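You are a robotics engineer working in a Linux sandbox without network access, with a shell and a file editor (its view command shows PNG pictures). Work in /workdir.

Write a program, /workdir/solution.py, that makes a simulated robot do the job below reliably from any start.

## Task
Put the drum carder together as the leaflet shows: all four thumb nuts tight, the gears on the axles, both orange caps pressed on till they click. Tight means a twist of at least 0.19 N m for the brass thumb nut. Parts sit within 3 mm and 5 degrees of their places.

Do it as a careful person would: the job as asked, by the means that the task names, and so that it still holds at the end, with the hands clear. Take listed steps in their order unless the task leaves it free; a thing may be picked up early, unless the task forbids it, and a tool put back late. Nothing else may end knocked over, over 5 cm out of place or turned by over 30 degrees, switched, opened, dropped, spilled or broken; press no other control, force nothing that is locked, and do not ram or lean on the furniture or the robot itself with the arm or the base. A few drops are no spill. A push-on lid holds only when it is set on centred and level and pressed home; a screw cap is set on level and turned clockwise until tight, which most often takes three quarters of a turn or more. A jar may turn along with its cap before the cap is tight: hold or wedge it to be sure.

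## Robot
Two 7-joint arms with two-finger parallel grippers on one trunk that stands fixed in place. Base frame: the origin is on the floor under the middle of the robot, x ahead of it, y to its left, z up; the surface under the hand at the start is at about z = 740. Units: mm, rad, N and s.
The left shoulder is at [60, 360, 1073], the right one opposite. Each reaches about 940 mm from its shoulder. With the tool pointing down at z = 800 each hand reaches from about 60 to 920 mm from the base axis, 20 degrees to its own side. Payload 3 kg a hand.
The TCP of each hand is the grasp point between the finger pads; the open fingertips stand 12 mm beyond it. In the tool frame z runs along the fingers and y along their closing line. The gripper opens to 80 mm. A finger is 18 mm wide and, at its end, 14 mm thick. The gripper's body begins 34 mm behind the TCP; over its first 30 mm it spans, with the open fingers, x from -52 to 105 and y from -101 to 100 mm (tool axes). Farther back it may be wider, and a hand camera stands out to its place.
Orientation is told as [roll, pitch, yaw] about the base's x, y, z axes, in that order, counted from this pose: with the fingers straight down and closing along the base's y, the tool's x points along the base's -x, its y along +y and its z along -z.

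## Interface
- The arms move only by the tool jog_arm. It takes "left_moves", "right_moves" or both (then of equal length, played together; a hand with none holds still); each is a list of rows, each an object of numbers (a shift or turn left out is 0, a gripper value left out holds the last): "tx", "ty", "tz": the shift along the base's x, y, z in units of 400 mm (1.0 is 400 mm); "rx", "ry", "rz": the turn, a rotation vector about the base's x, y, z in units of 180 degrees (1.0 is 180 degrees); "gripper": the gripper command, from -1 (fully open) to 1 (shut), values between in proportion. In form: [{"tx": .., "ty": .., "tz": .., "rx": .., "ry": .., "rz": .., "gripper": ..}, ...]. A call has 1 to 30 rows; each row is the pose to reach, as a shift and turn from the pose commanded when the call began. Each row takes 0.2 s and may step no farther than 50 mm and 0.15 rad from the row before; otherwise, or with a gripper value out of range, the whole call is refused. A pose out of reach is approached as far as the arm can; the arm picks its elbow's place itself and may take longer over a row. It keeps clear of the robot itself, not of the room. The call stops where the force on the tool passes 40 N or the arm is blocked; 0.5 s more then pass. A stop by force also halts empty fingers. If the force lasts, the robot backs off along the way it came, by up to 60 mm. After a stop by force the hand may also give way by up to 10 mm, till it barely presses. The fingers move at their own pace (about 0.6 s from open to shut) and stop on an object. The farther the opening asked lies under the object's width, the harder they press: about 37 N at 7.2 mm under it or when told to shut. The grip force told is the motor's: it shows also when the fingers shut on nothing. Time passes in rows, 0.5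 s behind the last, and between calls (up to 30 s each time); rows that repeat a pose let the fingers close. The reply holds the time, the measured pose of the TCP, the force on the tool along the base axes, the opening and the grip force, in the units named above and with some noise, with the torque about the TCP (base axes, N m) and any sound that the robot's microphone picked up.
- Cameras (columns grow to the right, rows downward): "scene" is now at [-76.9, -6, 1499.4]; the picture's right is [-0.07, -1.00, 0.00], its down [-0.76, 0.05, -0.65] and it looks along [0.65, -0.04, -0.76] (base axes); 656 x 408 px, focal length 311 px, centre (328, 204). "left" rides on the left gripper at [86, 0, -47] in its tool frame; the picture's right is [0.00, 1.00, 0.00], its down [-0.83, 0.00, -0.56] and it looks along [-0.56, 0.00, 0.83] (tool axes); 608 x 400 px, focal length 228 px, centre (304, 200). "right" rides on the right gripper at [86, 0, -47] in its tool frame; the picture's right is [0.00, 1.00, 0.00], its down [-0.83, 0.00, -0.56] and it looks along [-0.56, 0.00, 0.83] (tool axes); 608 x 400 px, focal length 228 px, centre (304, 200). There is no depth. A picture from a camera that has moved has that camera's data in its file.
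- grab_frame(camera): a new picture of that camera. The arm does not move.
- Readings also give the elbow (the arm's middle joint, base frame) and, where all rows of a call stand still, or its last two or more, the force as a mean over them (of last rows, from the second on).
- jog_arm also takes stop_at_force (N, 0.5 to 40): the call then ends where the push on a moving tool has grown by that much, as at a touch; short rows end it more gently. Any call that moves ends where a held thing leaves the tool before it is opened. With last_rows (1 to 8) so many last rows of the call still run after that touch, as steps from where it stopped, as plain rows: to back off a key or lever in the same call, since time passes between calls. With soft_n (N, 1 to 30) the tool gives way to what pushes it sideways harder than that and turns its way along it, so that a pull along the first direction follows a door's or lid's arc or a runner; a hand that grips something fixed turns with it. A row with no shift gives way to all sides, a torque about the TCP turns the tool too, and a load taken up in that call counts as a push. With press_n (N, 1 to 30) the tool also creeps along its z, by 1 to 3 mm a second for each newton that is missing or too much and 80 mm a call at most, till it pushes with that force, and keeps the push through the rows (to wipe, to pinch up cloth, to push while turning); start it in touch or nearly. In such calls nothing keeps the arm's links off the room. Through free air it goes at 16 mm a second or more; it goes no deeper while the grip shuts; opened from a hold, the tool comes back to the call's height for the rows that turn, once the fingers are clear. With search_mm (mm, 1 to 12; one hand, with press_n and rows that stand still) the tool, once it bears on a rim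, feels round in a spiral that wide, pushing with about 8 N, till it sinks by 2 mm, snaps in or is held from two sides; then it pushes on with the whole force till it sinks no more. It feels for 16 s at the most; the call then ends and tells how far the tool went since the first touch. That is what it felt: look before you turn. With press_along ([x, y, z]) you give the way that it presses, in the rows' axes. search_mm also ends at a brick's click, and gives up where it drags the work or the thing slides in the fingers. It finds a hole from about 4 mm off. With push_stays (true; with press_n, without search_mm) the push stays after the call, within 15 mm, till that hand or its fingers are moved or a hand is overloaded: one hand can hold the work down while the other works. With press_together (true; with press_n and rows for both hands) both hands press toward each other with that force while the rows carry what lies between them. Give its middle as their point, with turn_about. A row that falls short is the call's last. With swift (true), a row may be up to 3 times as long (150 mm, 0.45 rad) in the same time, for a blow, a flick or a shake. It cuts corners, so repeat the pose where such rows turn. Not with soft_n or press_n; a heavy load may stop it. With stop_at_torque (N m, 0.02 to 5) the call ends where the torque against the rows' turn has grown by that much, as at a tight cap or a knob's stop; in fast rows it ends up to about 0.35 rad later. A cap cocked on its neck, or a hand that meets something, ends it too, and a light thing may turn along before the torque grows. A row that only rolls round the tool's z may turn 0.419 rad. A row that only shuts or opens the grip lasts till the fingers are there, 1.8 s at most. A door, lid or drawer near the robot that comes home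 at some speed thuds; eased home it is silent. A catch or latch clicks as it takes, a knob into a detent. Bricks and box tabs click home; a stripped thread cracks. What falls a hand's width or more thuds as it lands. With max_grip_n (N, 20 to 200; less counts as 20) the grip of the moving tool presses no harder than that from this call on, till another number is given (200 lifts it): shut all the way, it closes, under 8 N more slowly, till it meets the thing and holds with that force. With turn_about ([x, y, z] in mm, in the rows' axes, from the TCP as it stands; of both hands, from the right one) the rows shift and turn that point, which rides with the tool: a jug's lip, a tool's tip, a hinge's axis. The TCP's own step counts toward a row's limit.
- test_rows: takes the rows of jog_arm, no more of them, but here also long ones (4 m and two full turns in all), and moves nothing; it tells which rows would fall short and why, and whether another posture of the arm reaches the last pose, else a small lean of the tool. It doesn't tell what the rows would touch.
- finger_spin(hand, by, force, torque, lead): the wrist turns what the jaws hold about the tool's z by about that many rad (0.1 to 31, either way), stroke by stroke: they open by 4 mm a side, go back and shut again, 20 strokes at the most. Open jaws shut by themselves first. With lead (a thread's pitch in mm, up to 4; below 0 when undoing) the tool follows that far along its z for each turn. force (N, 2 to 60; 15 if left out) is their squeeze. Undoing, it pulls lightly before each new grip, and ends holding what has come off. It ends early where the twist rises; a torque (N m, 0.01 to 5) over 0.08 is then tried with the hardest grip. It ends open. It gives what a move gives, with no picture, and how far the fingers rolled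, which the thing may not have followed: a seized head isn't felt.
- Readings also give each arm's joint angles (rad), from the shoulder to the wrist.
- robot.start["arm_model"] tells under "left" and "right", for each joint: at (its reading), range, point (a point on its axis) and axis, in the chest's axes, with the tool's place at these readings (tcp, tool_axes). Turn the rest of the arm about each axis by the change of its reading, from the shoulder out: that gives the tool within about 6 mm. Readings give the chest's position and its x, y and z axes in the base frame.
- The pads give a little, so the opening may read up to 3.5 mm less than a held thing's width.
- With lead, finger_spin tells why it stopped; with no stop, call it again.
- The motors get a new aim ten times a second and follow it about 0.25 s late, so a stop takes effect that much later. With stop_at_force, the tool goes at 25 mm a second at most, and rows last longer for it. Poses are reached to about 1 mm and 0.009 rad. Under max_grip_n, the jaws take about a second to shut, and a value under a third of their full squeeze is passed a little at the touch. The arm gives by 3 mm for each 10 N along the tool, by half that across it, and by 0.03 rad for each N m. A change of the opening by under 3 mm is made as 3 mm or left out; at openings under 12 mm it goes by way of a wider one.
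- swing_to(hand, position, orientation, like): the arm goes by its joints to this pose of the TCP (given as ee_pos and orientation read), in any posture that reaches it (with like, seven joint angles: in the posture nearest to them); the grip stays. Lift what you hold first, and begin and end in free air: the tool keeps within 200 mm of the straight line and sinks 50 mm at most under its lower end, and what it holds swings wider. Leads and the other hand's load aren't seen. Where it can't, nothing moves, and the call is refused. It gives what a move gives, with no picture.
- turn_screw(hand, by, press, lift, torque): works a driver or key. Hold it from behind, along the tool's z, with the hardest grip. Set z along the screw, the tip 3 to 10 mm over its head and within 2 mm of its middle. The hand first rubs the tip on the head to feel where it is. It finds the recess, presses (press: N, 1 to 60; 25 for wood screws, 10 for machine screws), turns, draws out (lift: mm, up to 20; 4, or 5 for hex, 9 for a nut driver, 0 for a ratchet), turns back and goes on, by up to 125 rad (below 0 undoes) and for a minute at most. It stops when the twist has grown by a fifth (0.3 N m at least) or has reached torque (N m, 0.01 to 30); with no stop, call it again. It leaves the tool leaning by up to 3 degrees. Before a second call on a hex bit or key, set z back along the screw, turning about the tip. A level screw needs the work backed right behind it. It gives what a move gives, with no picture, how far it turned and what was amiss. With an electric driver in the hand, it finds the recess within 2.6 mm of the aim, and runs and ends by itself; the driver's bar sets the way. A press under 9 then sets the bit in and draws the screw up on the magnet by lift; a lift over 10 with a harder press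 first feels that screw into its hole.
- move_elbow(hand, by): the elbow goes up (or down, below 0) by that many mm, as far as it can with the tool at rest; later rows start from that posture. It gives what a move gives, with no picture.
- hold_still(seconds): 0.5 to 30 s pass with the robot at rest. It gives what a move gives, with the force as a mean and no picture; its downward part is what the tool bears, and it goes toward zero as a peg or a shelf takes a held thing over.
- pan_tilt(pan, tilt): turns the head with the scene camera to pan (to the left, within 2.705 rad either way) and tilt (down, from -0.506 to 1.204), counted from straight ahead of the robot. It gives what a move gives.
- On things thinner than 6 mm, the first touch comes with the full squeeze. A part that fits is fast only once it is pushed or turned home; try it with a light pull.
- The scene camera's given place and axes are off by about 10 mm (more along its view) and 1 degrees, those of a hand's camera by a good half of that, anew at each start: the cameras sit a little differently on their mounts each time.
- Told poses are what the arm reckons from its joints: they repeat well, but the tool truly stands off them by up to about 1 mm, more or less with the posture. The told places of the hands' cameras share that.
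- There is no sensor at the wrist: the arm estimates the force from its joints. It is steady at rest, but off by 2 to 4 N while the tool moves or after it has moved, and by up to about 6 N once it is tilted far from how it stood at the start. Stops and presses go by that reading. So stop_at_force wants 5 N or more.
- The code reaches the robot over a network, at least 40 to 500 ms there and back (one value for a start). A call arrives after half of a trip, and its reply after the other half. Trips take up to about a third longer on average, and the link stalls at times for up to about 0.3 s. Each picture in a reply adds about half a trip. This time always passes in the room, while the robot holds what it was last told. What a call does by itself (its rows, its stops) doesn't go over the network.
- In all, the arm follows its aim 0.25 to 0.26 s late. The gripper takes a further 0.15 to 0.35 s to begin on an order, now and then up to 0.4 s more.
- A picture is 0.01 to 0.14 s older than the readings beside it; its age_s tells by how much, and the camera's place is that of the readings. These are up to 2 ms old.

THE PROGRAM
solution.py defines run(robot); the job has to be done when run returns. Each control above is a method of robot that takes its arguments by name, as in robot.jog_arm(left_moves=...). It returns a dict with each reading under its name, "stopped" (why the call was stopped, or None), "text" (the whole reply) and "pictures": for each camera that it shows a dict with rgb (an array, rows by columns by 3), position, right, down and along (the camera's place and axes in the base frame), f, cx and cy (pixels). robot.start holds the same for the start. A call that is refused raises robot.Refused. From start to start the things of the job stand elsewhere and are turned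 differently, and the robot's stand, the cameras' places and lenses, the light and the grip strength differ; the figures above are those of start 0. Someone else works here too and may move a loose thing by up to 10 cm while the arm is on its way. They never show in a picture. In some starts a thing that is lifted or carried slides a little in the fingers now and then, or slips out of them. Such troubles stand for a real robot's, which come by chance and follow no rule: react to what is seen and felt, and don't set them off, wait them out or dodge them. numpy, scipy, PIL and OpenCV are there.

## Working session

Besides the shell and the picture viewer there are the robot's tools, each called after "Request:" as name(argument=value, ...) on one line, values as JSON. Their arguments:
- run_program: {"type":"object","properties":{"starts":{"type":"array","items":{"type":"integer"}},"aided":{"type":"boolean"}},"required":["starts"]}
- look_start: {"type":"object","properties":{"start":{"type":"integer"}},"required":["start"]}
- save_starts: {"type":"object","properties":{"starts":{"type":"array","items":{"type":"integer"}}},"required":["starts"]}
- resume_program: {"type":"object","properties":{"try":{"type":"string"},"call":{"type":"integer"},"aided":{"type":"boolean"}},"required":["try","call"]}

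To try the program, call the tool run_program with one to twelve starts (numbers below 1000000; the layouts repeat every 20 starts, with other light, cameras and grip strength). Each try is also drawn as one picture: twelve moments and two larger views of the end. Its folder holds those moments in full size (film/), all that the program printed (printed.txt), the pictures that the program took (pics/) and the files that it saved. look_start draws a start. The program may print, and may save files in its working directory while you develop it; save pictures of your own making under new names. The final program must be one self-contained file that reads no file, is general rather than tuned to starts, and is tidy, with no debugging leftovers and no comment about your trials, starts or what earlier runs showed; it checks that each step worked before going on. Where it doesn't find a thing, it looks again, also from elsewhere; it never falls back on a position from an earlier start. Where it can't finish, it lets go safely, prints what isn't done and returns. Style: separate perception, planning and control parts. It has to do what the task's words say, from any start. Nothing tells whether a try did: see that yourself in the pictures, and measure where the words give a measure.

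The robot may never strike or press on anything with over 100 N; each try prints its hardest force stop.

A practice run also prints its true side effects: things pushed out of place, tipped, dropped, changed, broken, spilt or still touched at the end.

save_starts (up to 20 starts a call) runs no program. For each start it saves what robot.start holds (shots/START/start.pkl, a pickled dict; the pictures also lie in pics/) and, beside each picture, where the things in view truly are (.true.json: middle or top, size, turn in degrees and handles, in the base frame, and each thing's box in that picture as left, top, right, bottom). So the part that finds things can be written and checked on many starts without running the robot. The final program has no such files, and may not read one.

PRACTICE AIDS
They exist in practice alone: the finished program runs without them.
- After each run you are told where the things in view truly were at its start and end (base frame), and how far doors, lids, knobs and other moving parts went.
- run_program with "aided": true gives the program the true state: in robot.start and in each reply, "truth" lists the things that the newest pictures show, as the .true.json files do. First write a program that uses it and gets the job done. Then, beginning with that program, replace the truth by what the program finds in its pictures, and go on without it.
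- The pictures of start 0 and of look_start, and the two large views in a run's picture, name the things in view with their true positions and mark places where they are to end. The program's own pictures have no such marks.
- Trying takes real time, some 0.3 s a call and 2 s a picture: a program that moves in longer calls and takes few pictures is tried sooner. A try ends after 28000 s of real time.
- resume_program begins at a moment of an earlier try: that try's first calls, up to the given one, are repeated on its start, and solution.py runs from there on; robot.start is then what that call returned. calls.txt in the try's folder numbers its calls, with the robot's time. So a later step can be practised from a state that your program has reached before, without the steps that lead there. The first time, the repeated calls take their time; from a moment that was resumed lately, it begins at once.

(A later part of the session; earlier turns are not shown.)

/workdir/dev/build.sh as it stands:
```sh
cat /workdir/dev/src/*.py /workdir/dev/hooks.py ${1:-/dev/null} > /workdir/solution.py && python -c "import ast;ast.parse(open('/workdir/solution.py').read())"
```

```bash
cd /workdir; rm -rf dev/src_037; cp -r dev/src dev/src_037; sh dev/build.sh; python3 -m pyflakes solution.py 2>/dev/null | head; tail -3 solution.py | cut -c1-80
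```

```text
    if np.linalg.norm(d[:2]) > 1.5 or np.linalg.norm(arm.force) > 8 or not 23 < 
_wrap(Skills, 'stroke', after=_stroked)
_wrap(Arm, 'regrip', after=lambda r, m, t, arm, T, *a: not 23 < arm.width < 27 a
```

Request:
run_program(starts=[501,508,509,511,512,513,514,515,518,519])

```text
start 501: the program ran to its end; ended at 1804 s after 1009 calls; force stops 1, the hardest at 40 N; side effects: none; picture: runs/037_start501/film.png
truly, at the start (base frame, mm): carder side wall middle [727.0, 232.0, 781.0], turned -18.0 degrees; green bearing rail middle [698.0, 145.0, 761.0], turned -18.0 degrees; carder side wall middle [712.0, 188.0, 781.0], turned -18.0 degrees; green bearing rail middle [686.0, 107.0, 761.0], turned -18.0 degrees; carder feed chute middle [541.0, 277.0, 769.0], turned -108.0 degrees; large carding drum middle [589.0, -249.0, 797.0], turned -108.0 degrees; small carding drum middle [405.0, -220.0, 777.0], turned -108.0 degrees; packer brush bar middle [500.0, 152.0, 759.0], turned -108.0 degrees; red drum guard middle [517.0, 204.0, 759.0], turned -108.0 degrees; large white gear middle [440.0, -31.0, 799.0], turned -108.0 degrees; black crank gear middle [395.0, -122.0, 787.0], turned -108.0 degrees; brass thumb nut middle [417.0, 87.0, 754.0], turned 40.0 degrees; brass thumb nut middle [409.0, 244.0, 747.0], turned 87.0 degrees; brass thumb nut middle [495.0, -44.0, 754.0], turned 19.0 degrees; brass thumb nut middle [500.0, 3.0, 754.0], turned -57.0 degrees; orange axle cap middle [599.0, 218.0, 755.0], turned -108.0 degrees
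truly, at the end (base frame, mm): carder side wall middle [613.0, -35.0, 799.0], turned -109.0 degrees; green bearing rail middle [613.0, -35.0, 836.0], turned 71.0 degrees; carder side wall middle [678.0, -56.0, 799.0], turned -108.0 degrees; green bearing rail middle [678.0, -57.0, 836.0], turned -108.0 degrees; carder feed chute middle [675.0, 42.0, 790.0], turned -108.0 degrees; large carding drum middle [618.0, -55.0, 824.0], turned -108.0 degrees; small carding drum middle [639.0, 11.0, 824.0], turned -108.0 degrees; packer brush bar middle [622.0, -115.0, 848.0], turned -108.0 degrees; red drum guard middle [666.0, 17.0, 848.0], turned -109.0 degrees; large white gear middle [605.0, 22.0, 823.0], turned -108.0 degrees; black crank gear middle [569.0, -41.0, 811.0], turned -108.0 degrees; brass thumb nut middle [653.0, -129.0, 860.0], turned 124.0 degrees; brass thumb nut middle [702.0, 16.0, 860.0], turned 151.0 degrees; brass thumb nut middle [589.0, -107.0, 860.0], turned 42.0 degrees; brass thumb nut middle [637.0, 37.0, 860.0], turned -164.0 degrees; orange axle cap middle [579.0, 31.0, 824.0], turned -109.0 degrees
The drum carder is put together.

start 508: the program ran to its end; ended at 2759 s after 1436 calls; force stops 3, the hardest at 44 N; side effects: dc base tipped; picture: runs/037_start508/film.png
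truly, at the start (base frame, mm): carder side wall middle [677.0, 132.0, 781.0], turned -18.0 degrees; green bearing rail middle [648.0, 46.0, 761.0], turned -18.0 degrees; carder side wall middle [662.0, 88.0, 781.0], turned -18.0 degrees; green bearing rail middle [636.0, 8.0, 761.0], turned -18.0 degrees; carder feed chute middle [369.0, 141.0, 762.0], turned -64.0 degrees; large carding drum middle [539.0, -349.0, 797.0], turned -108.0 degrees; small carding drum middle [355.0, -320.0, 777.0], turned -108.0 degrees; packer brush bar middle [450.0, 52.0, 759.0], turned -108.0 degrees; red drum guard middle [466.0, 104.0, 759.0], turned -108.0 degrees; large white gear middle [390.0, -131.0, 799.0], turned -108.0 degrees; black crank gear middle [345.0, -222.0, 787.0], turned -108.0 degrees; brass thumb nut middle [401.0, 12.0, 754.0], turned -108.0 degrees; brass thumb nut middle [383.0, -42.0, 754.0], turned 153.0 degrees; brass thumb nut middle [428.0, -157.0, 754.0], turned -88.0 degrees; brass thumb nut middle [369.0, 75.0, 750.0], turned 107.0 degrees; orange axle cap middle [549.0, 118.0, 755.0], turned -108.0 degrees
truly, at the end (base frame, mm): carder side wall middle [499.0, -110.0, 832.0], turned -124.0 degrees; green bearing rail middle [531.0, -131.0, 830.0], turned -124.0 degrees; carder side wall middle [496.0, -108.0, 763.0], turned -124.0 degrees; green bearing rail middle [528.0, -129.0, 762.0], turned -124.0 degrees; carder feed chute middle [545.0, -28.0, 797.0], turned -123.0 degrees; large carding drum middle [509.0, -139.0, 819.0], turned -108.0 degrees; small carding drum middle [548.0, -82.0, 819.0], turned -139.0 degrees; packer brush bar middle [499.0, -196.0, 795.0], turned -124.0 degrees; large white gear middle [550.0, -83.0, 855.0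], turned -125.0 degrees; black crank gear middle [511.0, -128.0, 871.0], turned -176.0 degrees; brass thumb nut middle [508.0, -207.0, 828.0], turned 58.0 degrees; brass thumb nut middle [505.0, -205.0, 760.0], turned 59.0 degrees; orange axle cap middle [398.0, 52.0, 755.0], turned 72.0 degrees; orange axle cap middle [437.0, 187.0, 755.0], turned 73.0 degrees; blue darning wool reel middle [400.0, 460.0, 758.0], turned -108.0 degrees; red darning wool reel middle [460.0, 620.0, 758.0], turned -81.0 degrees
Stopped: the axle cap is not where it was.
Not on the carder: axle cap, axle cap.

start 509: the program ran to its end; ended at 2116 s after 1141 calls; force stops 0; side effects: none; picture: runs/037_start509/film.png
truly, at the start (base frame, mm): carder side wall middle [727.0, 182.0, 781.0], turned -18.0 degrees; green bearing rail middle [698.0, 95.0, 761.0], turned -18.0 degrees; carder side wall middle [712.0, 138.0, 781.0], turned -18.0 degrees; green bearing rail middle [686.0, 57.0, 761.0], turned -18.0 degrees; carder feed chute middle [433.0, 257.0, 757.0], turned 128.0 degrees; large carding drum middle [589.0, -299.0, 797.0], turned -108.0 degrees; small carding drum middle [405.0, -270.0, 777.0], turned -108.0 degrees; packer brush bar middle [500.0, 102.0, 759.0], turned -108.0 degrees; red drum guard middle [517.0, 154.0, 759.0], turned -108.0 degrees; large white gear middle [440.0, -81.0, 799.0], turned -108.0 degrees; black crank gear middle [395.0, -172.0, 787.0], turned -108.0 degrees; brass thumb nut middle [399.0, 61.0, 751.0], turned -1.0 degrees; brass thumb nut middle [422.0, 127.0, 751.0], turned 104.0 degrees; brass thumb nut middle [407.0, 12.0, 754.0], turned 163.0 degrees; brass thumb nut middle [501.0, -140.0, 754.0],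 turned -176.0 degrees; orange axle cap middle [599.0, 168.0, 755.0], turned -108.0 degrees
truly, at the end (base frame, mm): carder side wall middle [578.0, -110.0, 799.0], turned -119.0 degrees; green bearing rail middle [578.0, -111.0, 836.0], turned -118.0 degrees; carder side wall middle [638.0, -143.0, 799.0], turned -118.0 degrees; green bearing rail middle [638.0, -143.0, 836.0], turned -118.0 degrees; carder feed chute middle [652.0, -45.0, 790.0], turned -118.0 degrees; large carding drum middle [579.0, -132.0, 824.0], turned -119.0 degrees; small carding drum middle [611.0, -71.0, 824.0], turned -118.0 degrees; packer brush bar middle [573.0, -191.0, 848.0], turned -119.0 degrees; red drum guard middle [639.0, -69.0, 848.0], turned -118.0 degrees; large white gear middle [579.0, -53.0, 823.0], turned -118.0 degrees; black crank gear middle [535.0, -106.0, 811.0], turned -119.0 degrees; brass thumb nut middle [673.0, -76.0, 860.0], turned 25.0 degrees; brass thumb nut middle [601.0, -210.0, 860.0], turned -166.0 degrees; brass thumb nut middle [614.0, -44.0, 860.0], turned 54.0 degrees; brass thumb nut middle [541.0, -177.0, 860.0], turned 13.0 degrees; orange axle cap middle [524.0, -101.0, 824.0], turned -119.0 degrees
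The drum carder is put together.

start 511: the program ran to its end; ended at 2228 s after 1191 calls; force stops 0; side effects: none; picture: runs/037_start511/film.png
truly, at the start (base frame, mm): carder side wall middle [727.0, 282.0, 781.0], turned -18.0 degrees; green bearing rail middle [698.0, 195.0, 761.0], turned -18.0 degrees; carder side wall middle [712.0, 238.0, 781.0], turned -18.0 degrees; green bearing rail middle [686.0, 157.0, 761.0], turned -18.0 degrees; carder feed chute middle [541.0, 327.0, 769.0], turned -108.0 degrees; large carding drum middle [589.0, -199.0, 797.0], turned -108.0 degrees; small carding drum middle [405.0, -170.0, 777.0], turned -108.0 degrees; packer brush bar middle [500.0, 202.0, 759.0], turned -108.0 degrees; red drum guard middle [517.0, 254.0, 759.0], turned -108.0 degrees; large white gear middle [440.0, 19.0, 799.0], turned -108.0 degrees; black crank gear middle [395.0, -72.0, 787.0], turned -108.0 degrees; brass thumb nut middle [471.0, 100.0, 754.0], turned -73.0 degrees; brass thumb nut middle [502.0, -21.0, 754.0], turned -37.0 degrees; brass thumb nut middle [424.0, 320.0, 747.0], turned 15.0 degrees; brass thumb nut middle [415.0, 268.0, 747.0], turned -122.0 degrees; orange axle cap middle [599.0, 268.0, 755.0], turned -108.0 degrees
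truly, at the end (base frame, mm): carder side wall middle [595.0, -1.0, 799.0], turned -119.0 degrees; green bearing rail middle [594.0, -1.0, 836.0], turned -120.0 degrees; carder side wall middle [654.0, -34.0, 799.0], turned -119.0 degrees; green bearing rail middle [654.0, -34.0, 836.0], turned -119.0 degrees; carder feed chute middle [670.0, 64.0, 790.0], turned -119.0 degrees; large carding drum middle [596.0, -22.0, 824.0], turned -119.0 degrees; small carding drum middle [629.0, 39.0, 824.0], turned -120.0 degrees; packer brush bar middle [588.0, -81.0, 848.0], turned -120.0 degrees; red drum guard middle [656.0, 39.0, 848.0], turned -120.0 degrees; large white gear middle [597.0, 57.0, 823.0], turned -120.0 degrees; black crank gear middle [550.0, 3.0, 811.0], turned -119.0 degrees; brass thumb nut middle [557.0, -67.0, 860.0], turned 177.0 degrees; brass thumb nut middle [632.0, 65.0, 860.0], turned 149.0 degrees; brass thumb nut middle [616.0, -100.0, 860.0], turned 161.0 degrees; brass thumb nut middle [691.0, 32.0, 860.0], turned 136.0 degrees; orange axle cap middle [574.0, 70.0, 824.0], turned -120.0 degrees
The drum carder is put together.

start 512: the program ran to its end; ended at 2131 s after 1225 calls; force stops 10, the hardest at 40 N; side effects: dc base tipped; picture: runs/037_start512/film.png
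truly, at the start (base frame, mm): carder side wall middle [677.0, 232.0, 781.0], turned -18.0 degrees; green bearing rail middle [648.0, 146.0, 761.0], turned -18.0 degrees; carder side wall middle [662.0, 188.0, 781.0], turned -18.0 degrees; green bearing rail middle [636.0, 108.0, 761.0], turned -18.0 degrees; carder feed chute middle [491.0, 277.0, 769.0], turned -108.0 degrees; large carding drum middle [539.0, -249.0, 797.0], turned -108.0 degrees; small carding drum middle [355.0, -220.0, 777.0], turned -108.0 degrees; packer brush bar middle [450.0, 152.0, 759.0], turned -108.0 degrees; red drum guard middle [466.0, 204.0, 759.0], turned -108.0 degrees; large white gear middle [390.0, -31.0, 799.0], turned -108.0 degrees; black crank gear middle [345.0, -122.0, 787.0], turned -108.0 degrees; brass thumb nut middle [374.0, 135.0, 754.0], turned 75.0 degrees; brass thumb nut middle [437.0, 38.0, 754.0], turned -64.0 degrees; brass thumb nut middle [389.0, 209.0, 754.0], turned 164.0 degrees; brass thumb nut middle [437.0, 97.0, 754.0], turned 177.0 degrees; orange axle cap middle [549.0, 218.0, 755.0], turned -108.0 degrees
truly, at the end (base frame, mm): carder side wall middle [513.0, -75.0, 832.0], turned -93.0 degrees; green bearing rail middle [551.0, -77.0, 830.0], turned -93.0 degrees; carder side wall middle [510.0, -75.0, 763.0], turned -93.0 degrees; green bearing rail middle [547.0, -78.0, 761.0], turned -93.0 degrees; carder feed chute middle [511.0, 19.0, 796.0], turned -89.0 degrees; large carding drum middle [537.0, -94.0, 819.0], turned -78.0 degrees; small carding drum middle [541.0, -26.0, 819.0], turned -78.0 degrees; packer brush bar middle [557.0, -150.0, 794.0], turned -93.0 degrees; large white gear middle [542.0, -25.0, 855.0], turned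 -120.0 degrees; black crank gear middle [527.0, -93.0, 871.0], turned -96.0 degrees; brass thumb nut middle [570.0, -155.0, 828.0], turned -95.0 degrees; brass thumb nut middle [567.0, -155.0, 760.0], turned 82.0 degrees; orange axle cap middle [396.0, 153.0, 755.0], turned 117.0 degrees; orange axle cap middle [419.0, 221.0, 755.0], turned 140.0 degrees; blue darning wool reel middle [400.0, 560.0, 758.0], turned -108.0 degrees
Stopped: the left hand was stopped on its way.
Not on the carder: axle cap, axle cap.

start 513: the program ran to its end; ended at 2278 s after 1092 calls; force stops 0; side effects: none; picture: runs/037_start513/film.png
truly, at the start (base frame, mm): carder side wall middle [777.0, 232.0, 781.0], turned -18.0 degrees; green bearing rail middle [748.0, 146.0, 761.0], turned -18.0 degrees; carder side wall middle [762.0, 188.0, 781.0], turned -18.0 degrees; green bearing rail middle [736.0, 108.0, 761.0], turned -18.0 degrees; carder feed chute middle [472.0, 290.0, 757.0], turned 159.0 degrees; large carding drum middle [639.0, -249.0, 797.0], turned -108.0 degrees; small carding drum middle [455.0, -220.0, 777.0], turned -108.0 degrees; packer brush bar middle [550.0, 152.0, 759.0], turned -108.0 degrees; red drum guard middle [566.0, 204.0, 759.0], turned -108.0 degrees; large white gear middle [490.0, -31.0, 799.0], turned -108.0 degrees; black crank gear middle [445.0, -122.0, 787.0], turned -108.0 degrees; brass thumb nut middle [536.0, 270.0, 754.0], turned -95.0 degrees; brass thumb nut middle [449.0, 88.0, 754.0], turned -166.0 degrees; brass thumb nut middle [556.0, -55.0, 754.0], turned -34.0 degrees; brass thumb nut middle [489.0, 209.0, 754.0], turned 157.0 degrees; orange axle cap middle [649.0, 218.0, 755.0], turned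 -108.0 degrees
truly, at the end (base frame, mm): carder side wall middle [725.0, -53.0, 799.0], turned -108.0 degrees; green bearing rail middle [660.0, -32.0, 836.0], turned -108.0 degrees; carder side wall middle [660.0, -31.0, 799.0], turned -108.0 degrees; green bearing rail middle [724.0, -53.0, 836.0], turned -108.0 degrees; carder feed chute middle [721.0, 46.0, 790.0], turned -109.0 degrees; large carding drum middle [664.0, -51.0, 824.0], turned -109.0 degrees; small carding drum middle [685.0, 14.0, 824.0], turned -108.0 degrees; packer brush bar middle [670.0, -111.0, 848.0], turned -108.0 degrees; red drum guard middle [713.0, 20.0, 848.0], turned -108.0 degrees; large white gear middle [650.0, 25.0, 823.0], turned -108.0 degrees; black crank gear middle [615.0, -34.0, 811.0], turned -109.0 degrees; brass thumb nut middle [683.0, 41.0, 860.0], turned 96.0 degrees; brass thumb nut middle [701.0, -125.0, 860.0], turned 114.0 degrees; brass thumb nut middle [636.0, -104.0, 860.0], turned -70.0 degrees; brass thumb nut middle [748.0, 20.0, 860.0], turned -116.0 degrees; orange axle cap middle [625.0, 34.0, 824.0], turned -108.0 degrees
The drum carder is put together.

start 514: the program ran to its end; ended at 1749 s after 1015 calls; force stops 0; side effects: none; picture: runs/037_start514/film.png
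truly, at the start (base frame, mm): carder side wall middle [727.0, 132.0, 781.0], turned -18.0 degrees; green bearing rail middle [698.0, 46.0, 761.0], turned -18.0 degrees; carder side wall middle [712.0, 88.0, 781.0], turned -18.0 degrees; green bearing rail middle [686.0, 8.0, 761.0], turned -18.0 degrees; carder feed chute middle [468.0, 185.0, 769.0], turned 144.0 degrees; large carding drum middle [589.0, -349.0, 797.0], turned -108.0 degrees; small carding drum middle [405.0, -320.0, 777.0], turned -108.0 degrees; packer brush bar middle [500.0, 52.0, 759.0], turned -108.0 degrees; red drum guard middle [516.0, 104.0, 759.0], turned -108.0 degrees; large white gear middle [440.0, -131.0, 799.0], turned -108.0 degrees; black crank gear middle [395.0, -222.0, 787.0], turned -108.0 degrees; brass thumb nut middle [451.0, 12.0, 754.0], turned -108.0 degrees; brass thumb nut middle [444.0, -52.0, 754.0], turned -1.0 degrees; brass thumb nut middle [504.0, -5.0, 754.0], turned -108.0 degrees; brass thumb nut middle [488.0, -115.0, 754.0], turned 121.0 degrees; orange axle cap middle [599.0, 118.0, 755.0], turned -108.0 degrees
truly, at the end (base frame, mm): carder side wall middle [614.0, -134.0, 799.0], turned -106.0 degrees; green bearing rail middle [613.0, -134.0, 836.0], turned -106.0 degrees; carder side wall middle [679.0, -153.0, 799.0], turned -106.0 degrees; green bearing rail middle [679.0, -152.0, 836.0], turned -106.0 degrees; carder feed chute middle [671.0, -54.0, 790.0], turned -105.0 degrees; large carding drum middle [619.0, -154.0, 824.0], turned -106.0 degrees; small carding drum middle [638.0, -88.0, 824.0], turned -106.0 degrees; packer brush bar middle [627.0, -213.0, 848.0], turned -106.0 degrees; red drum guard middle [663.0, -80.0, 848.0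], turned -106.0 degrees; large white gear middle [603.0, -78.0, 823.0], turned -106.0 degrees; black crank gear middle [570.0, -141.0, 811.0], turned -105.0 degrees; brass thumb nut middle [593.0, -207.0, 860.0], turned 76.0 degrees; brass thumb nut middle [699.0, -79.0, 860.0], turned 100.0 degrees; brass thumb nut middle [634.0, -61.0, 860.0], turned 134.0 degrees; brass thumb nut middle [658.0, -226.0, 860.0], turned -157.0 degrees; orange axle cap middle [558.0, -137.0, 824.0], turned -106.0 degrees
The drum carder is put together.

start 515: the program ran to its end; ended at 2391 s after 1219 calls; force stops 0; side effects: none; picture: runs/037_start515/film.png
truly, at the start (base frame, mm): carder side wall middle [677.0, 232.0, 781.0], turned -18.0 degrees; green bearing rail middle [648.0, 146.0, 761.0], turned -18.0 degrees; carder side wall middle [662.0, 188.0, 781.0], turned -18.0 degrees; green bearing rail middle [636.0, 108.0, 761.0], turned -18.0 degrees; carder feed chute middle [491.0, 277.0, 769.0], turned -108.0 degrees; large carding drum middle [539.0, -249.0, 797.0], turned -108.0 degrees; small carding drum middle [355.0, -220.0, 777.0], turned -108.0 degrees; packer brush bar middle [450.0, 152.0, 759.0], turned -108.0 degrees; red drum guard middle [466.0, 204.0, 759.0], turned -108.0 degrees; large white gear middle [390.0, -31.0, 799.0], turned -108.0 degrees; black crank gear middle [345.0, -122.0, 787.0], turned -108.0 degrees; brass thumb nut middle [345.0, 181.0, 747.0], turned 2.0 degrees; brass thumb nut middle [354.0, 103.0, 754.0], turned 172.0 degrees; brass thumb nut middle [381.0, 270.0, 747.0], turned 113.0 degrees; brass thumb nut middle [434.0, -134.0, 754.0], turned 137.0 degrees; orange axle cap middle [549.0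, 218.0, 755.0], turned -108.0 degrees
truly, at the end (base frame, mm): carder side wall middle [553.0, -48.0, 799.0], turned -120.0 degrees; green bearing rail middle [553.0, -48.0, 836.0], turned -120.0 degrees; carder side wall middle [613.0, -82.0, 799.0], turned -120.0 degrees; green bearing rail middle [612.0, -82.0, 836.0], turned -120.0 degrees; carder feed chute middle [629.0, 16.0, 790.0], turned -120.0 degrees; large carding drum middle [554.0, -69.0, 824.0], turned -120.0 degrees; small carding drum middle [588.0, -9.0, 824.0], turned -120.0 degrees; packer brush bar middle [547.0, -127.0, 848.0], turned -120.0 degrees; red drum guard middle [616.0, -8.0, 848.0], turned -120.0 degrees; large white gear middle [556.0, 9.0, 823.0], turned -120.0 degrees; black crank gear middle [510.0, -43.0, 811.0], turned -120.0 degrees; brass thumb nut middle [515.0, -113.0, 860.0], turned 13.0 degrees; brass thumb nut middle [591.0, 18.0, 860.0], turned -119.0 degrees; brass thumb nut middle [574.0, -148.0, 860.0], turned -112.0 degrees; brass thumb nut middle [650.0, -16.0, 860.0], turned 52.0 degrees; orange axle cap middle [499.0, -37.0, 824.0], turned -120.0 degrees
The drum carder is put together.

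start 518: the program ran to its end; ended at 538 s after 217 calls; force stops 0; side effects: none; picture: runs/037_start518/film.png
truly, at the start (base frame, mm): carder side wall middle [727.0, 132.0, 781.0], turned -18.0 degrees; green bearing rail middle [698.0, 45.0, 761.0], turned -18.0 degrees; carder side wall middle [712.0, 88.0, 781.0], turned -18.0 degrees; green bearing rail middle [686.0, 7.0, 761.0], turned -18.0 degrees; carder feed chute middle [480.0, 182.0, 769.0], turned -2.0 degrees; large carding drum middle [589.0, -349.0, 797.0], turned -108.0 degrees; small carding drum middle [405.0, -320.0, 777.0], turned -108.0 degrees; packer brush bar middle [500.0, 52.0, 759.0], turned -108.0 degrees; red drum guard middle [517.0, 104.0, 759.0], turned -108.0 degrees; large white gear middle [440.0, -131.0, 799.0], turned -108.0 degrees; black crank gear middle [395.0, -222.0, 787.0], turned -108.0 degrees; brass thumb nut middle [420.0, 86.0, 748.0], turned -71.0 degrees; brass thumb nut middle [488.0, -27.0, 754.0], turned -16.0 degrees; brass thumb nut middle [483.0, -158.0, 754.0], turned 120.0 degrees; brass thumb nut middle [493.0, -106.0, 754.0], turned -114.0 degrees; orange axle cap middle [599.0, 118.0, 755.0], turned -108.0 degrees
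truly, at the end (base frame, mm): carder side wall middle [727.0, 134.0, 781.0], turned -18.0 degrees; green bearing rail middle [698.0, 45.0, 761.0], turned -18.0 degrees; carder side wall middle [722.0, 102.0, 781.0], turned -18.0 degrees; green bearing rail middle [686.0, 7.0, 761.0], turned -18.0 degrees; carder feed chute middle [480.0, 182.0, 769.0], turned -2.0 degrees; large carding drum middle [589.0, -349.0, 797.0], turned -108.0 degrees; small carding drum middle [405.0, -320.0, 777.0], turned -108.0 degrees; packer brush bar middle [500.0, 52.0, 759.0], turned -108.0 degrees; red drum guard middle [517.0, 104.0, 759.0], turned -108.0 degrees; large white gear middle [440.0, -131.0, 799.0], turned -108.0 degrees; black crank gear middle [395.0, -222.0, 787.0], turned -108.0 degrees; brass thumb nut middle [420.0, 86.0, 748.0], turned -71.0 degrees; brass thumb nut middle [488.0, -27.0, 754.0], turned -16.0 degrees; brass thumb nut middle [548.0, 167.0, 754.0], turned 140.0 degrees; brass thumb nut middle [435.0, 20.0, 754.0], turned -133.0 degrees; orange axle cap middle [599.0, 118.0, 755.0], turned -108.0 degrees
Stopped: no way is found to take the side wall.
Not on the carder: side wall, side wall, feed chute, small drum, large drum, bearing rail, bearing rail, drum guard, brush bar, thumb nut, thumb nut, thumb nut, thumb nut, crank gear, white gear, axle cap, axle cap.

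start 519: the program ran to its end; ended at 2553 s after 1328 calls; force stops 0; side effects: dc base tipped; picture: runs/037_start519/film.png
truly, at the start (base frame, mm): carder side wall middle [677.0, 282.0, 781.0], turned -18.0 degrees; green bearing rail middle [648.0, 195.0, 761.0], turned -18.0 degrees; carder side wall middle [662.0, 238.0, 781.0], turned -18.0 degrees; green bearing rail middle [636.0, 157.0, 761.0], turned -18.0 degrees; carder feed chute middle [491.0, 327.0, 769.0], turned -108.0 degrees; large carding drum middle [539.0, -199.0, 797.0], turned -108.0 degrees; small carding drum middle [355.0, -170.0, 777.0], turned -108.0 degrees; packer brush bar middle [450.0, 202.0, 759.0], turned -108.0 degrees; red drum guard middle [467.0, 254.0, 759.0], turned -108.0 degrees; large white gear middle [390.0, 19.0, 799.0], turned -108.0 degrees; black crank gear middle [345.0, -72.0, 787.0], turned -108.0 degrees; brass thumb nut middle [448.0, -6.0, 754.0], turned -167.0 degrees; brass thumb nut middle [364.0, 309.0, 747.0], turned 174.0 degrees; brass thumb nut middle [414.0, 103.0, 754.0], turned 20.0 degrees; brass thumb nut middle [348.0, 104.0, 754.0], turned -174.0 degrees; orange axle cap middle [549.0, 268.0, 755.0], turned -108.0 degrees
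truly, at the end (base frame, mm): carder side wall middle [561.0, -65.0, 763.0], turned -104.0 degrees; green bearing rail middle [601.0, -75.0, 829.0], turned -104.0 degrees; carder side wall middle [565.0, -65.0, 831.0], turned -104.0 degrees; green bearing rail middle [598.0, -74.0, 761.0], turned -104.0 degrees; carder feed chute middle [583.0, 26.0, 796.0], turned -104.0 degrees; large carding drum middle [584.0, -89.0, 818.0], turned -89.0 degrees; packer brush bar middle [594.0, -147.0, 794.0], turned -104.0 degrees; large white gear middle [603.0, -22.0, 855.0], turned -95.0 degrees; black crank gear middle [581.0, -78.0, 870.0], turned -152.0 degrees; brass thumb nut middle [603.0, -153.0, 760.0], turned -100.0 degrees; brass thumb nut middle [606.0, -154.0, 828.0], turned -58.0 degrees; orange axle cap middle [605.0, -23.0, 882.0], turned -41.0 degrees; orange axle cap middle [387.0, 169.0, 755.0], turned -63.0 degrees; blue darning wool reel middle [400.0, 610.0, 758.0], turned -108.0 degrees
Stopped: the axle cap is not where it was.
Not on the carder: axle cap.
```

```bash
cd /workdir; ls runs | tail -15; ls runs/037_start508; wc -l dev/src/*.py; cat dev/lg.sh; cat dev/hooks.py
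```

```text
035_start416
035_start417
036_start400
036_start404
036_start407
037_start501
037_start508
037_start509
037_start511
037_start512
037_start513
037_start514
037_start515
037_start518
037_start519
calls.txt
film
film.png
log.txt
pics
printed.txt
solution.py
views.pkl
   297 dev/src/a_geometry.py
   225 dev/src/b_models.py
   205 dev/src/c_edges.py
    62 dev/src/d_calibration.py
   201 dev/src/e_finding.py
   292 dev/src/e_scene.py
   112 dev/src/f_reach.py
   451 dev/src/g_planner.py
   164 dev/src/h_control.py
   361 dev/src/i_skills.py
   181 dev/src/j_job.py
  2551 total
#!/bin/sh
# compact log view: lg.sh run from to [extra grep -v pattern]
sed -n "${2:-1},${3:-9999}p" runs/$1/log.txt | grep -v -E "carder True|stopped in row . \((left|right) hand\): it sank${4:+|$4}" | sed -e 's/np.float64//g' -e 's/  */ /g' -e 's/\[ /[/g' -e 's/ \]/]/g' | cut -c1-${W:-150}


# ---------------- development hooks (not part of the final program)
import os, pickle, time, traceback
np.set_printoptions(precision=1, suppress=True, linewidth=200)
_T0 = time.time(); _LOG = open('log.txt', 'a'); _J = {}; _VIEWS = []
def log(*a):
    j = _J.get('job'); _LOG.write(f"{j.skills.link.state['time'] if j else 0:7.1f} #{_J.get('calls', 0):<4d} " + ' '.join(map(str, a)) + '\n'); _LOG.flush()
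def _tw(A, B):
    t = twist_between(A, B); return np.r_[t[:3], np.degrees(t[3:])]
def _rel(F, T): return _tw(np.eye(4), inverse(F) @ T)
def _td(T, F):
    l, y = lean_and_yaw(inverse(F) @ T); return f"{np.round((inverse(F) @ T)[:3, 3]).astype(int)} y{y:.0f} l{np.degrees(l[:2]).round().astype(int)}"
def _wrap(owner, name, before=None, after=None):
    f = getattr(owner, name) if not isinstance(owner, dict) else owner[name]
    def g(*a, **k):
        t = time.process_time(); memo = before(*a, **k) if before else None
        try: r = f(*a, **k)
        except Setback as e:
            if not getattr(e, 'told', 0): e.told = 1; log('!! SETBACK in', name, ':', str(e)[:200])
            raise
        if after: after(r, memo, time.process_time() - t, *a, **k)
        return r
    if isinstance(owner, dict): owner[name] = g
    else: setattr(owner, name, g)
def _act(r, m, t, link, control, **k):
    _J['calls'] = _J.get('calls', 0) + 1; st = link.state
    if (st['time'] > _J.get('t0', 0) + 3600 or time.time() > _T0 + 6600) and not _J.get('abort'): _J['abort'] = 1; raise TimeoutError('dev guard')
    heard = re.search(r'heard:.*', st['text'])
    if heard: log('   HEARD', heard[0][:100])
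    if st['stopped'] and not re.search('as was asked|it sank', st['stopped']): log('   stopped:', st['stopped'][:110])
    if control != 'jog_arm': log('   ', control, st.get('fingers rolled'), k.get('hand'), st.get(k.get('hand', 'left') + '_ee_pos'), np.round(st[k.get('hand', 'left') + '_joint angles'], 2).tolist(), np.round(k.get('like', []), 2).tolist())
    for s in ('left', 'right'):
        if np.linalg.norm(st[s + '_force']) > 12 and not _J.get('quiet'): log('   force', s, st[s + '_force'])
_wrap(Link, 'act', after=_act)
def _look(v, m, t, arm):
    _J['calls'] = _J.get('calls', 0) + 1; v.name = len(_VIEWS)
    _VIEWS.append(dict(side=arm.side, told=v.told, width=v.width, err=arm.camera.error, call=_J['calls'], time=arm.link.state['time'], load=arm.load and (arm.load.part.kind.name, arm.load.pose), scene=_scene_data()))
    pickle.dump(_VIEWS[-1], open('views.pkl', 'ab'))
_wrap(Arm, 'look', after=_look)
def _moved(r, m, t, arm, *poses, **k):
    d = gap(poses[-1], arm.tool)
    if not r and 'press_n' not in k and (d[0] > 4 or d[1] > 2) and not _J.get('quiet'): log('   off by', np.array(d), arm.side, np.array(arm.reading('joint angles')).round(2).tolist(), np.round(arm.reach.posture(poses[-1]), 2).tolist())
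_wrap(Arm, 'move', after=_moved)
_wrap(Arm, 'go'); _wrap(Skills, 'travel'); _wrap(Skills, 'put_on'); _wrap(Skills, 'take'); _wrap(Job, 'advance'); _wrap(Skills, 'size_up')
def _scene_data():
    sc = _J['job'].scene
    return dict(board=sc.board, base=sc.base.pose, parts=[(p.pose, p.seat, p.last_seen) for p in sc.parts])
def _checkpoint():
    j = _J['job']; A = j.skills.arms
    if any(a.load for a in A.values()): return
    os.makedirs('/workdir/dev/ckpt', exist_ok=True); st = j.skills.link.state
    key = '%.1f_%.0f' % (st['time'], st['left_ee_pos'][0] + st['right_ee_pos'][1])
    pickle.dump(dict(scene=_scene_data(), calls=_J.get('calls', 0), arms={s: (a.aim, a.camera.error, None) for s, a in A.items()}, model=_J['model']), open(f'/workdir/dev/ckpt/{key}.pkl', 'wb'))
def _plan(job, plan, lifted=True):
    sc = job.scene; g = plan.put.goal
    log('PLAN', plan.pick.part.kind.name, plan.side, 'pick', _td(plan.pick.pose @ plan.hold.tool, sc.board), 'o%.0f' % plan.pick.opening, '| put', _td(g.pose() @ plan.hold.tool, g.frame), 'short', plan.put.short, 'bs', plan.put.backstop, 'seat' if g.seat else 'SPARE', '' if lifted else 'HOME')
_wrap(Job, 'carry_out', before=_plan)
_wrap(Job, 'advance', before=lambda job, kind: (_checkpoint(), log('==', kind.name)))
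_wrap(Job, 'find_again', before=lambda job, part: log('FIND AGAIN', part.kind.name, part.last_seen), after=lambda r, m, t, job, part: log('  found', _rel(job.scene.board, part.pose), 'cpu %.0f' % t))
_wrap(Job, 'screw_down', before=lambda job, part, seat: log('SCREW', seat))
_wrap(Planner, 'next_move', after=lambda r, m, t, *a, **k: (t > 20 or not r) and log('  planner cpu %.0f' % t, bool(r)))
_wrap(Planner, 'placing', after=lambda r, m, t, pl, side, part, hold, goals: goals and log('  placing', r and (_td(r.goal.pose() @ hold.tool, r.goal.frame), r.short, r.goal.seat)))
_wrap(Scene, 'take_stock', after=lambda r, m, t, sc, v: log('stock', r, 'cpu %.0f' % t, _tw(np.eye(4), sc.board), [p.kind.name for p in sc.parts if p.pose is None]))
_wrap(globals(), 'calibrate', after=lambda r, m, t, c, v: log('calibrate', r, c.error[:3], np.degrees(c.error[3:]), 'cpu %.0f' % t))
def _rating(r, m, t, sc, *a): _J['rating'] = r[1]
_wrap(Scene, 'settle', after=_rating); _wrap(Scene, 'trace', after=_rating)
_wrap(Scene, 'trace', after=lambda r, m, t, sc, part, starts, v: log('   trace', len(starts), 'r%.2f' % r[1], _rel(sc.carder, r[0]), 'v', v[-1].name))
_wrap(Scene, 'search', after=lambda r, m, t, sc, parts, v, *a, **k: log('   search', parts[0].kind.name, r, 'cpu %.0f' % t))
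_wrap(Scene, 'follow', before=lambda sc, p, v: p.pose, after=lambda r, m, t, sc, p, v: log('   follow', r and _tw(m, p.pose), 'r%.2f' % _J['rating'], 'v', v[-1].name))
def _fit(r, m, t, shape, *a, **k):
    if _J.get('job') and shape is _J['job'].scene.assembly: _J['cscore'] = max(_J.get('cscore', 0), r.score)
_wrap(globals(), 'fit_edges', after=_fit)
def _fc(sc, v): _J['cscore'] = 0; return sc.carder
_wrap(Scene, 'follow_carder', before=_fc, after=lambda r, m, t, sc, v: log('   carder', r, _rel(m, sc.carder)[[0, 1, 2, 5]], 's%.2f' % _J['cscore'], 'v', v[-1].name, 'cpu %.0f' % t if t > 3 else ''))
_wrap(Scene, 'axle_shift', after=lambda r, *a: log('   axle shift %.1f' % r))
_wrap(Scene, 'mount', after=lambda r, m, t, sc, p, seat: log('MOUNTED', p.kind.name, seat))
_wrap(globals(), 'slide_in_hand', after=lambda r, m, t, kind, T, e, v: r is not None and log('   SLID', _tw(shift(z=5), r @ shift(z=5))[[0, 2, 4]], 'v', e.name, v[-1].name))
_wrap(Arm, 'wriggle', before=lambda arm, *a: _where(arm, 'CAUGHT'), after=lambda r, m, t, arm, *a: _where(arm, 'wriggled'))
_wrap(Arm, 'twist', before=lambda arm, *a: (arm.tool, arm.width), after=lambda r, m, t, arm, T, pace, torque: (_J.update(turns=_J.get('turns', 0) + gap(m[0], arm.tool)[1] / 360, wound=pace < 0.1 and (arm.torque, m[1], arm.width, arm.reading('grasp_force')))))
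def _opened(r, m, t, arm, width):
    if _J.get('wound'): log('   pull d %.2f' % ((arm.torque - _J['wound'][0]) @ arm.tool[:3, 2]), 'turns %.2f' % _J['turns'], *_J['wound'][1:]); _J['wound'] = None
_wrap(Arm, 'grip', after=_opened)
_wrap(Skills, 'turn_till_tight', before=lambda *a: _J.update(turns=0))
_wrap(Skills, 'check_grip', before=lambda sk, arm, part, hold, tool: log('   grip', arm.width, 'err', _tw(np.eye(4), inverse(arm.tool) @ tool)))
def _where(arm, tag):
    g = _J.get('goal')
    if g and arm.load: log('  ', tag, _rel(g.frame @ pose(g.place[:3, 3]), arm.tool @ arm.load.pose @ pose(rotation=g.place[:3, :3].T)), 'F', arm.force)
_wrap(Skills, 'put_on', before=lambda sk, arm, put, h: _J.update(goal=put.goal), after=lambda *a: _J.update(goal=None))
_wrap(Skills, 'line_up', after=lambda r, m, t, sk, arm, g: _where(arm, 'lined up'))
_wrap(Arm, 'feel_in', before=lambda arm, *a: _where(arm, 'CAUGHT'), after=lambda r, m, t, arm, *a: _where(arm, 'felt'))
_wrap(Skills, 'let_go', before=lambda sk, arm: _where(arm, 'letting go'))
def _snap(sk, arm, g): _J['quiet'] = _J['push'] = 1
_wrap(Skills, 'snap_on', before=_snap, after=lambda *a: _J.update(quiet=0, push=0))
_wrap(Arm, 'move', after=lambda r, m, t, arm, *a, **k: _J.get('push') and _where(arm, 'push'))
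_run, _init, _bearings = run, Job.__init__, Job.get_bearings
def _job_init(job, robot):
    st = robot.start; state = None
    if st['time'] > 0:
        def _off(f):
            t, p = map(float, f[:-4].split('_')); return abs(t - st['time']) + abs(p - st['left_ee_pos'][0] - st['right_ee_pos'][1])
        state = pickle.load(open('/workdir/dev/ckpt/' + min(os.listdir('/workdir/dev/ckpt'), key=_off), 'rb'))
        st.setdefault('arm_model', state['model']); st['arm_model'] = state['model']
    _init(job, robot); _J.update(job=job, model=st['arm_model'])
    if state:
        sc, d = job.scene, state['scene']; sc.board, sc.base.pose = d['board'], d['base']; _J['calls'] = state['calls']
        for p, (T, seat, last) in zip(sc.parts, d['parts']):
            p.pose, p.last_seen = T, last
            if seat: sc.mount(p, seat)
        for s, a in job.skills.arms.items(): a.aim, a.camera.error, _ = state['arms'][s]
        job.get_bearings = lambda: None
Job.__init__ = _job_init
def run(robot):
    try: _run(robot)
    except Exception: log(traceback.format_exc()); print(traceback.format_exc()[-400:])
    log('END')
_wrap(Scene, 'best_stance', after=lambda r, m, t, sc, p, found, v: (_J.update(rating=r[1]), p.kind.shape.radius < SMALL and not p.kind.alike(found[0], r[0]) and log('   STANCE', _tw(found[0], r[0]), 'r%.2f -> %.2f' % (found[1], r[1]))))
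_wrap(Job, 'empty_hands', before=lambda job: any(a.load for a in job.skills.arms.values()) and log('EMPTYING HANDS'))

def _stroked(r, m, t, sk, arm, tool, stroke):
    d = arm.tool[:3, 3] - tool[:3, 3]
    if np.linalg.norm(d[:2]) > 1.5 or np.linalg.norm(arm.force) > 8 or not 23 < arm.width < 27: log('   STROKE off', d, 'F', arm.force, 'w', arm.width, np.round(arm.reading('joint angles'), 2).tolist())
_wrap(Skills, 'stroke', after=_stroked)
_wrap(Arm, 'regrip', after=lambda r, m, t, arm, T, *a: not 23 < arm.width < 27 and log('   REGRIP off', arm.tool[:3, 3] - T[:3, 3], 'F', arm.force, 'w', arm.width, np.round(arm.reading('joint angles'), 2).tolist(), arm.link.state['text'][-300:]))
```

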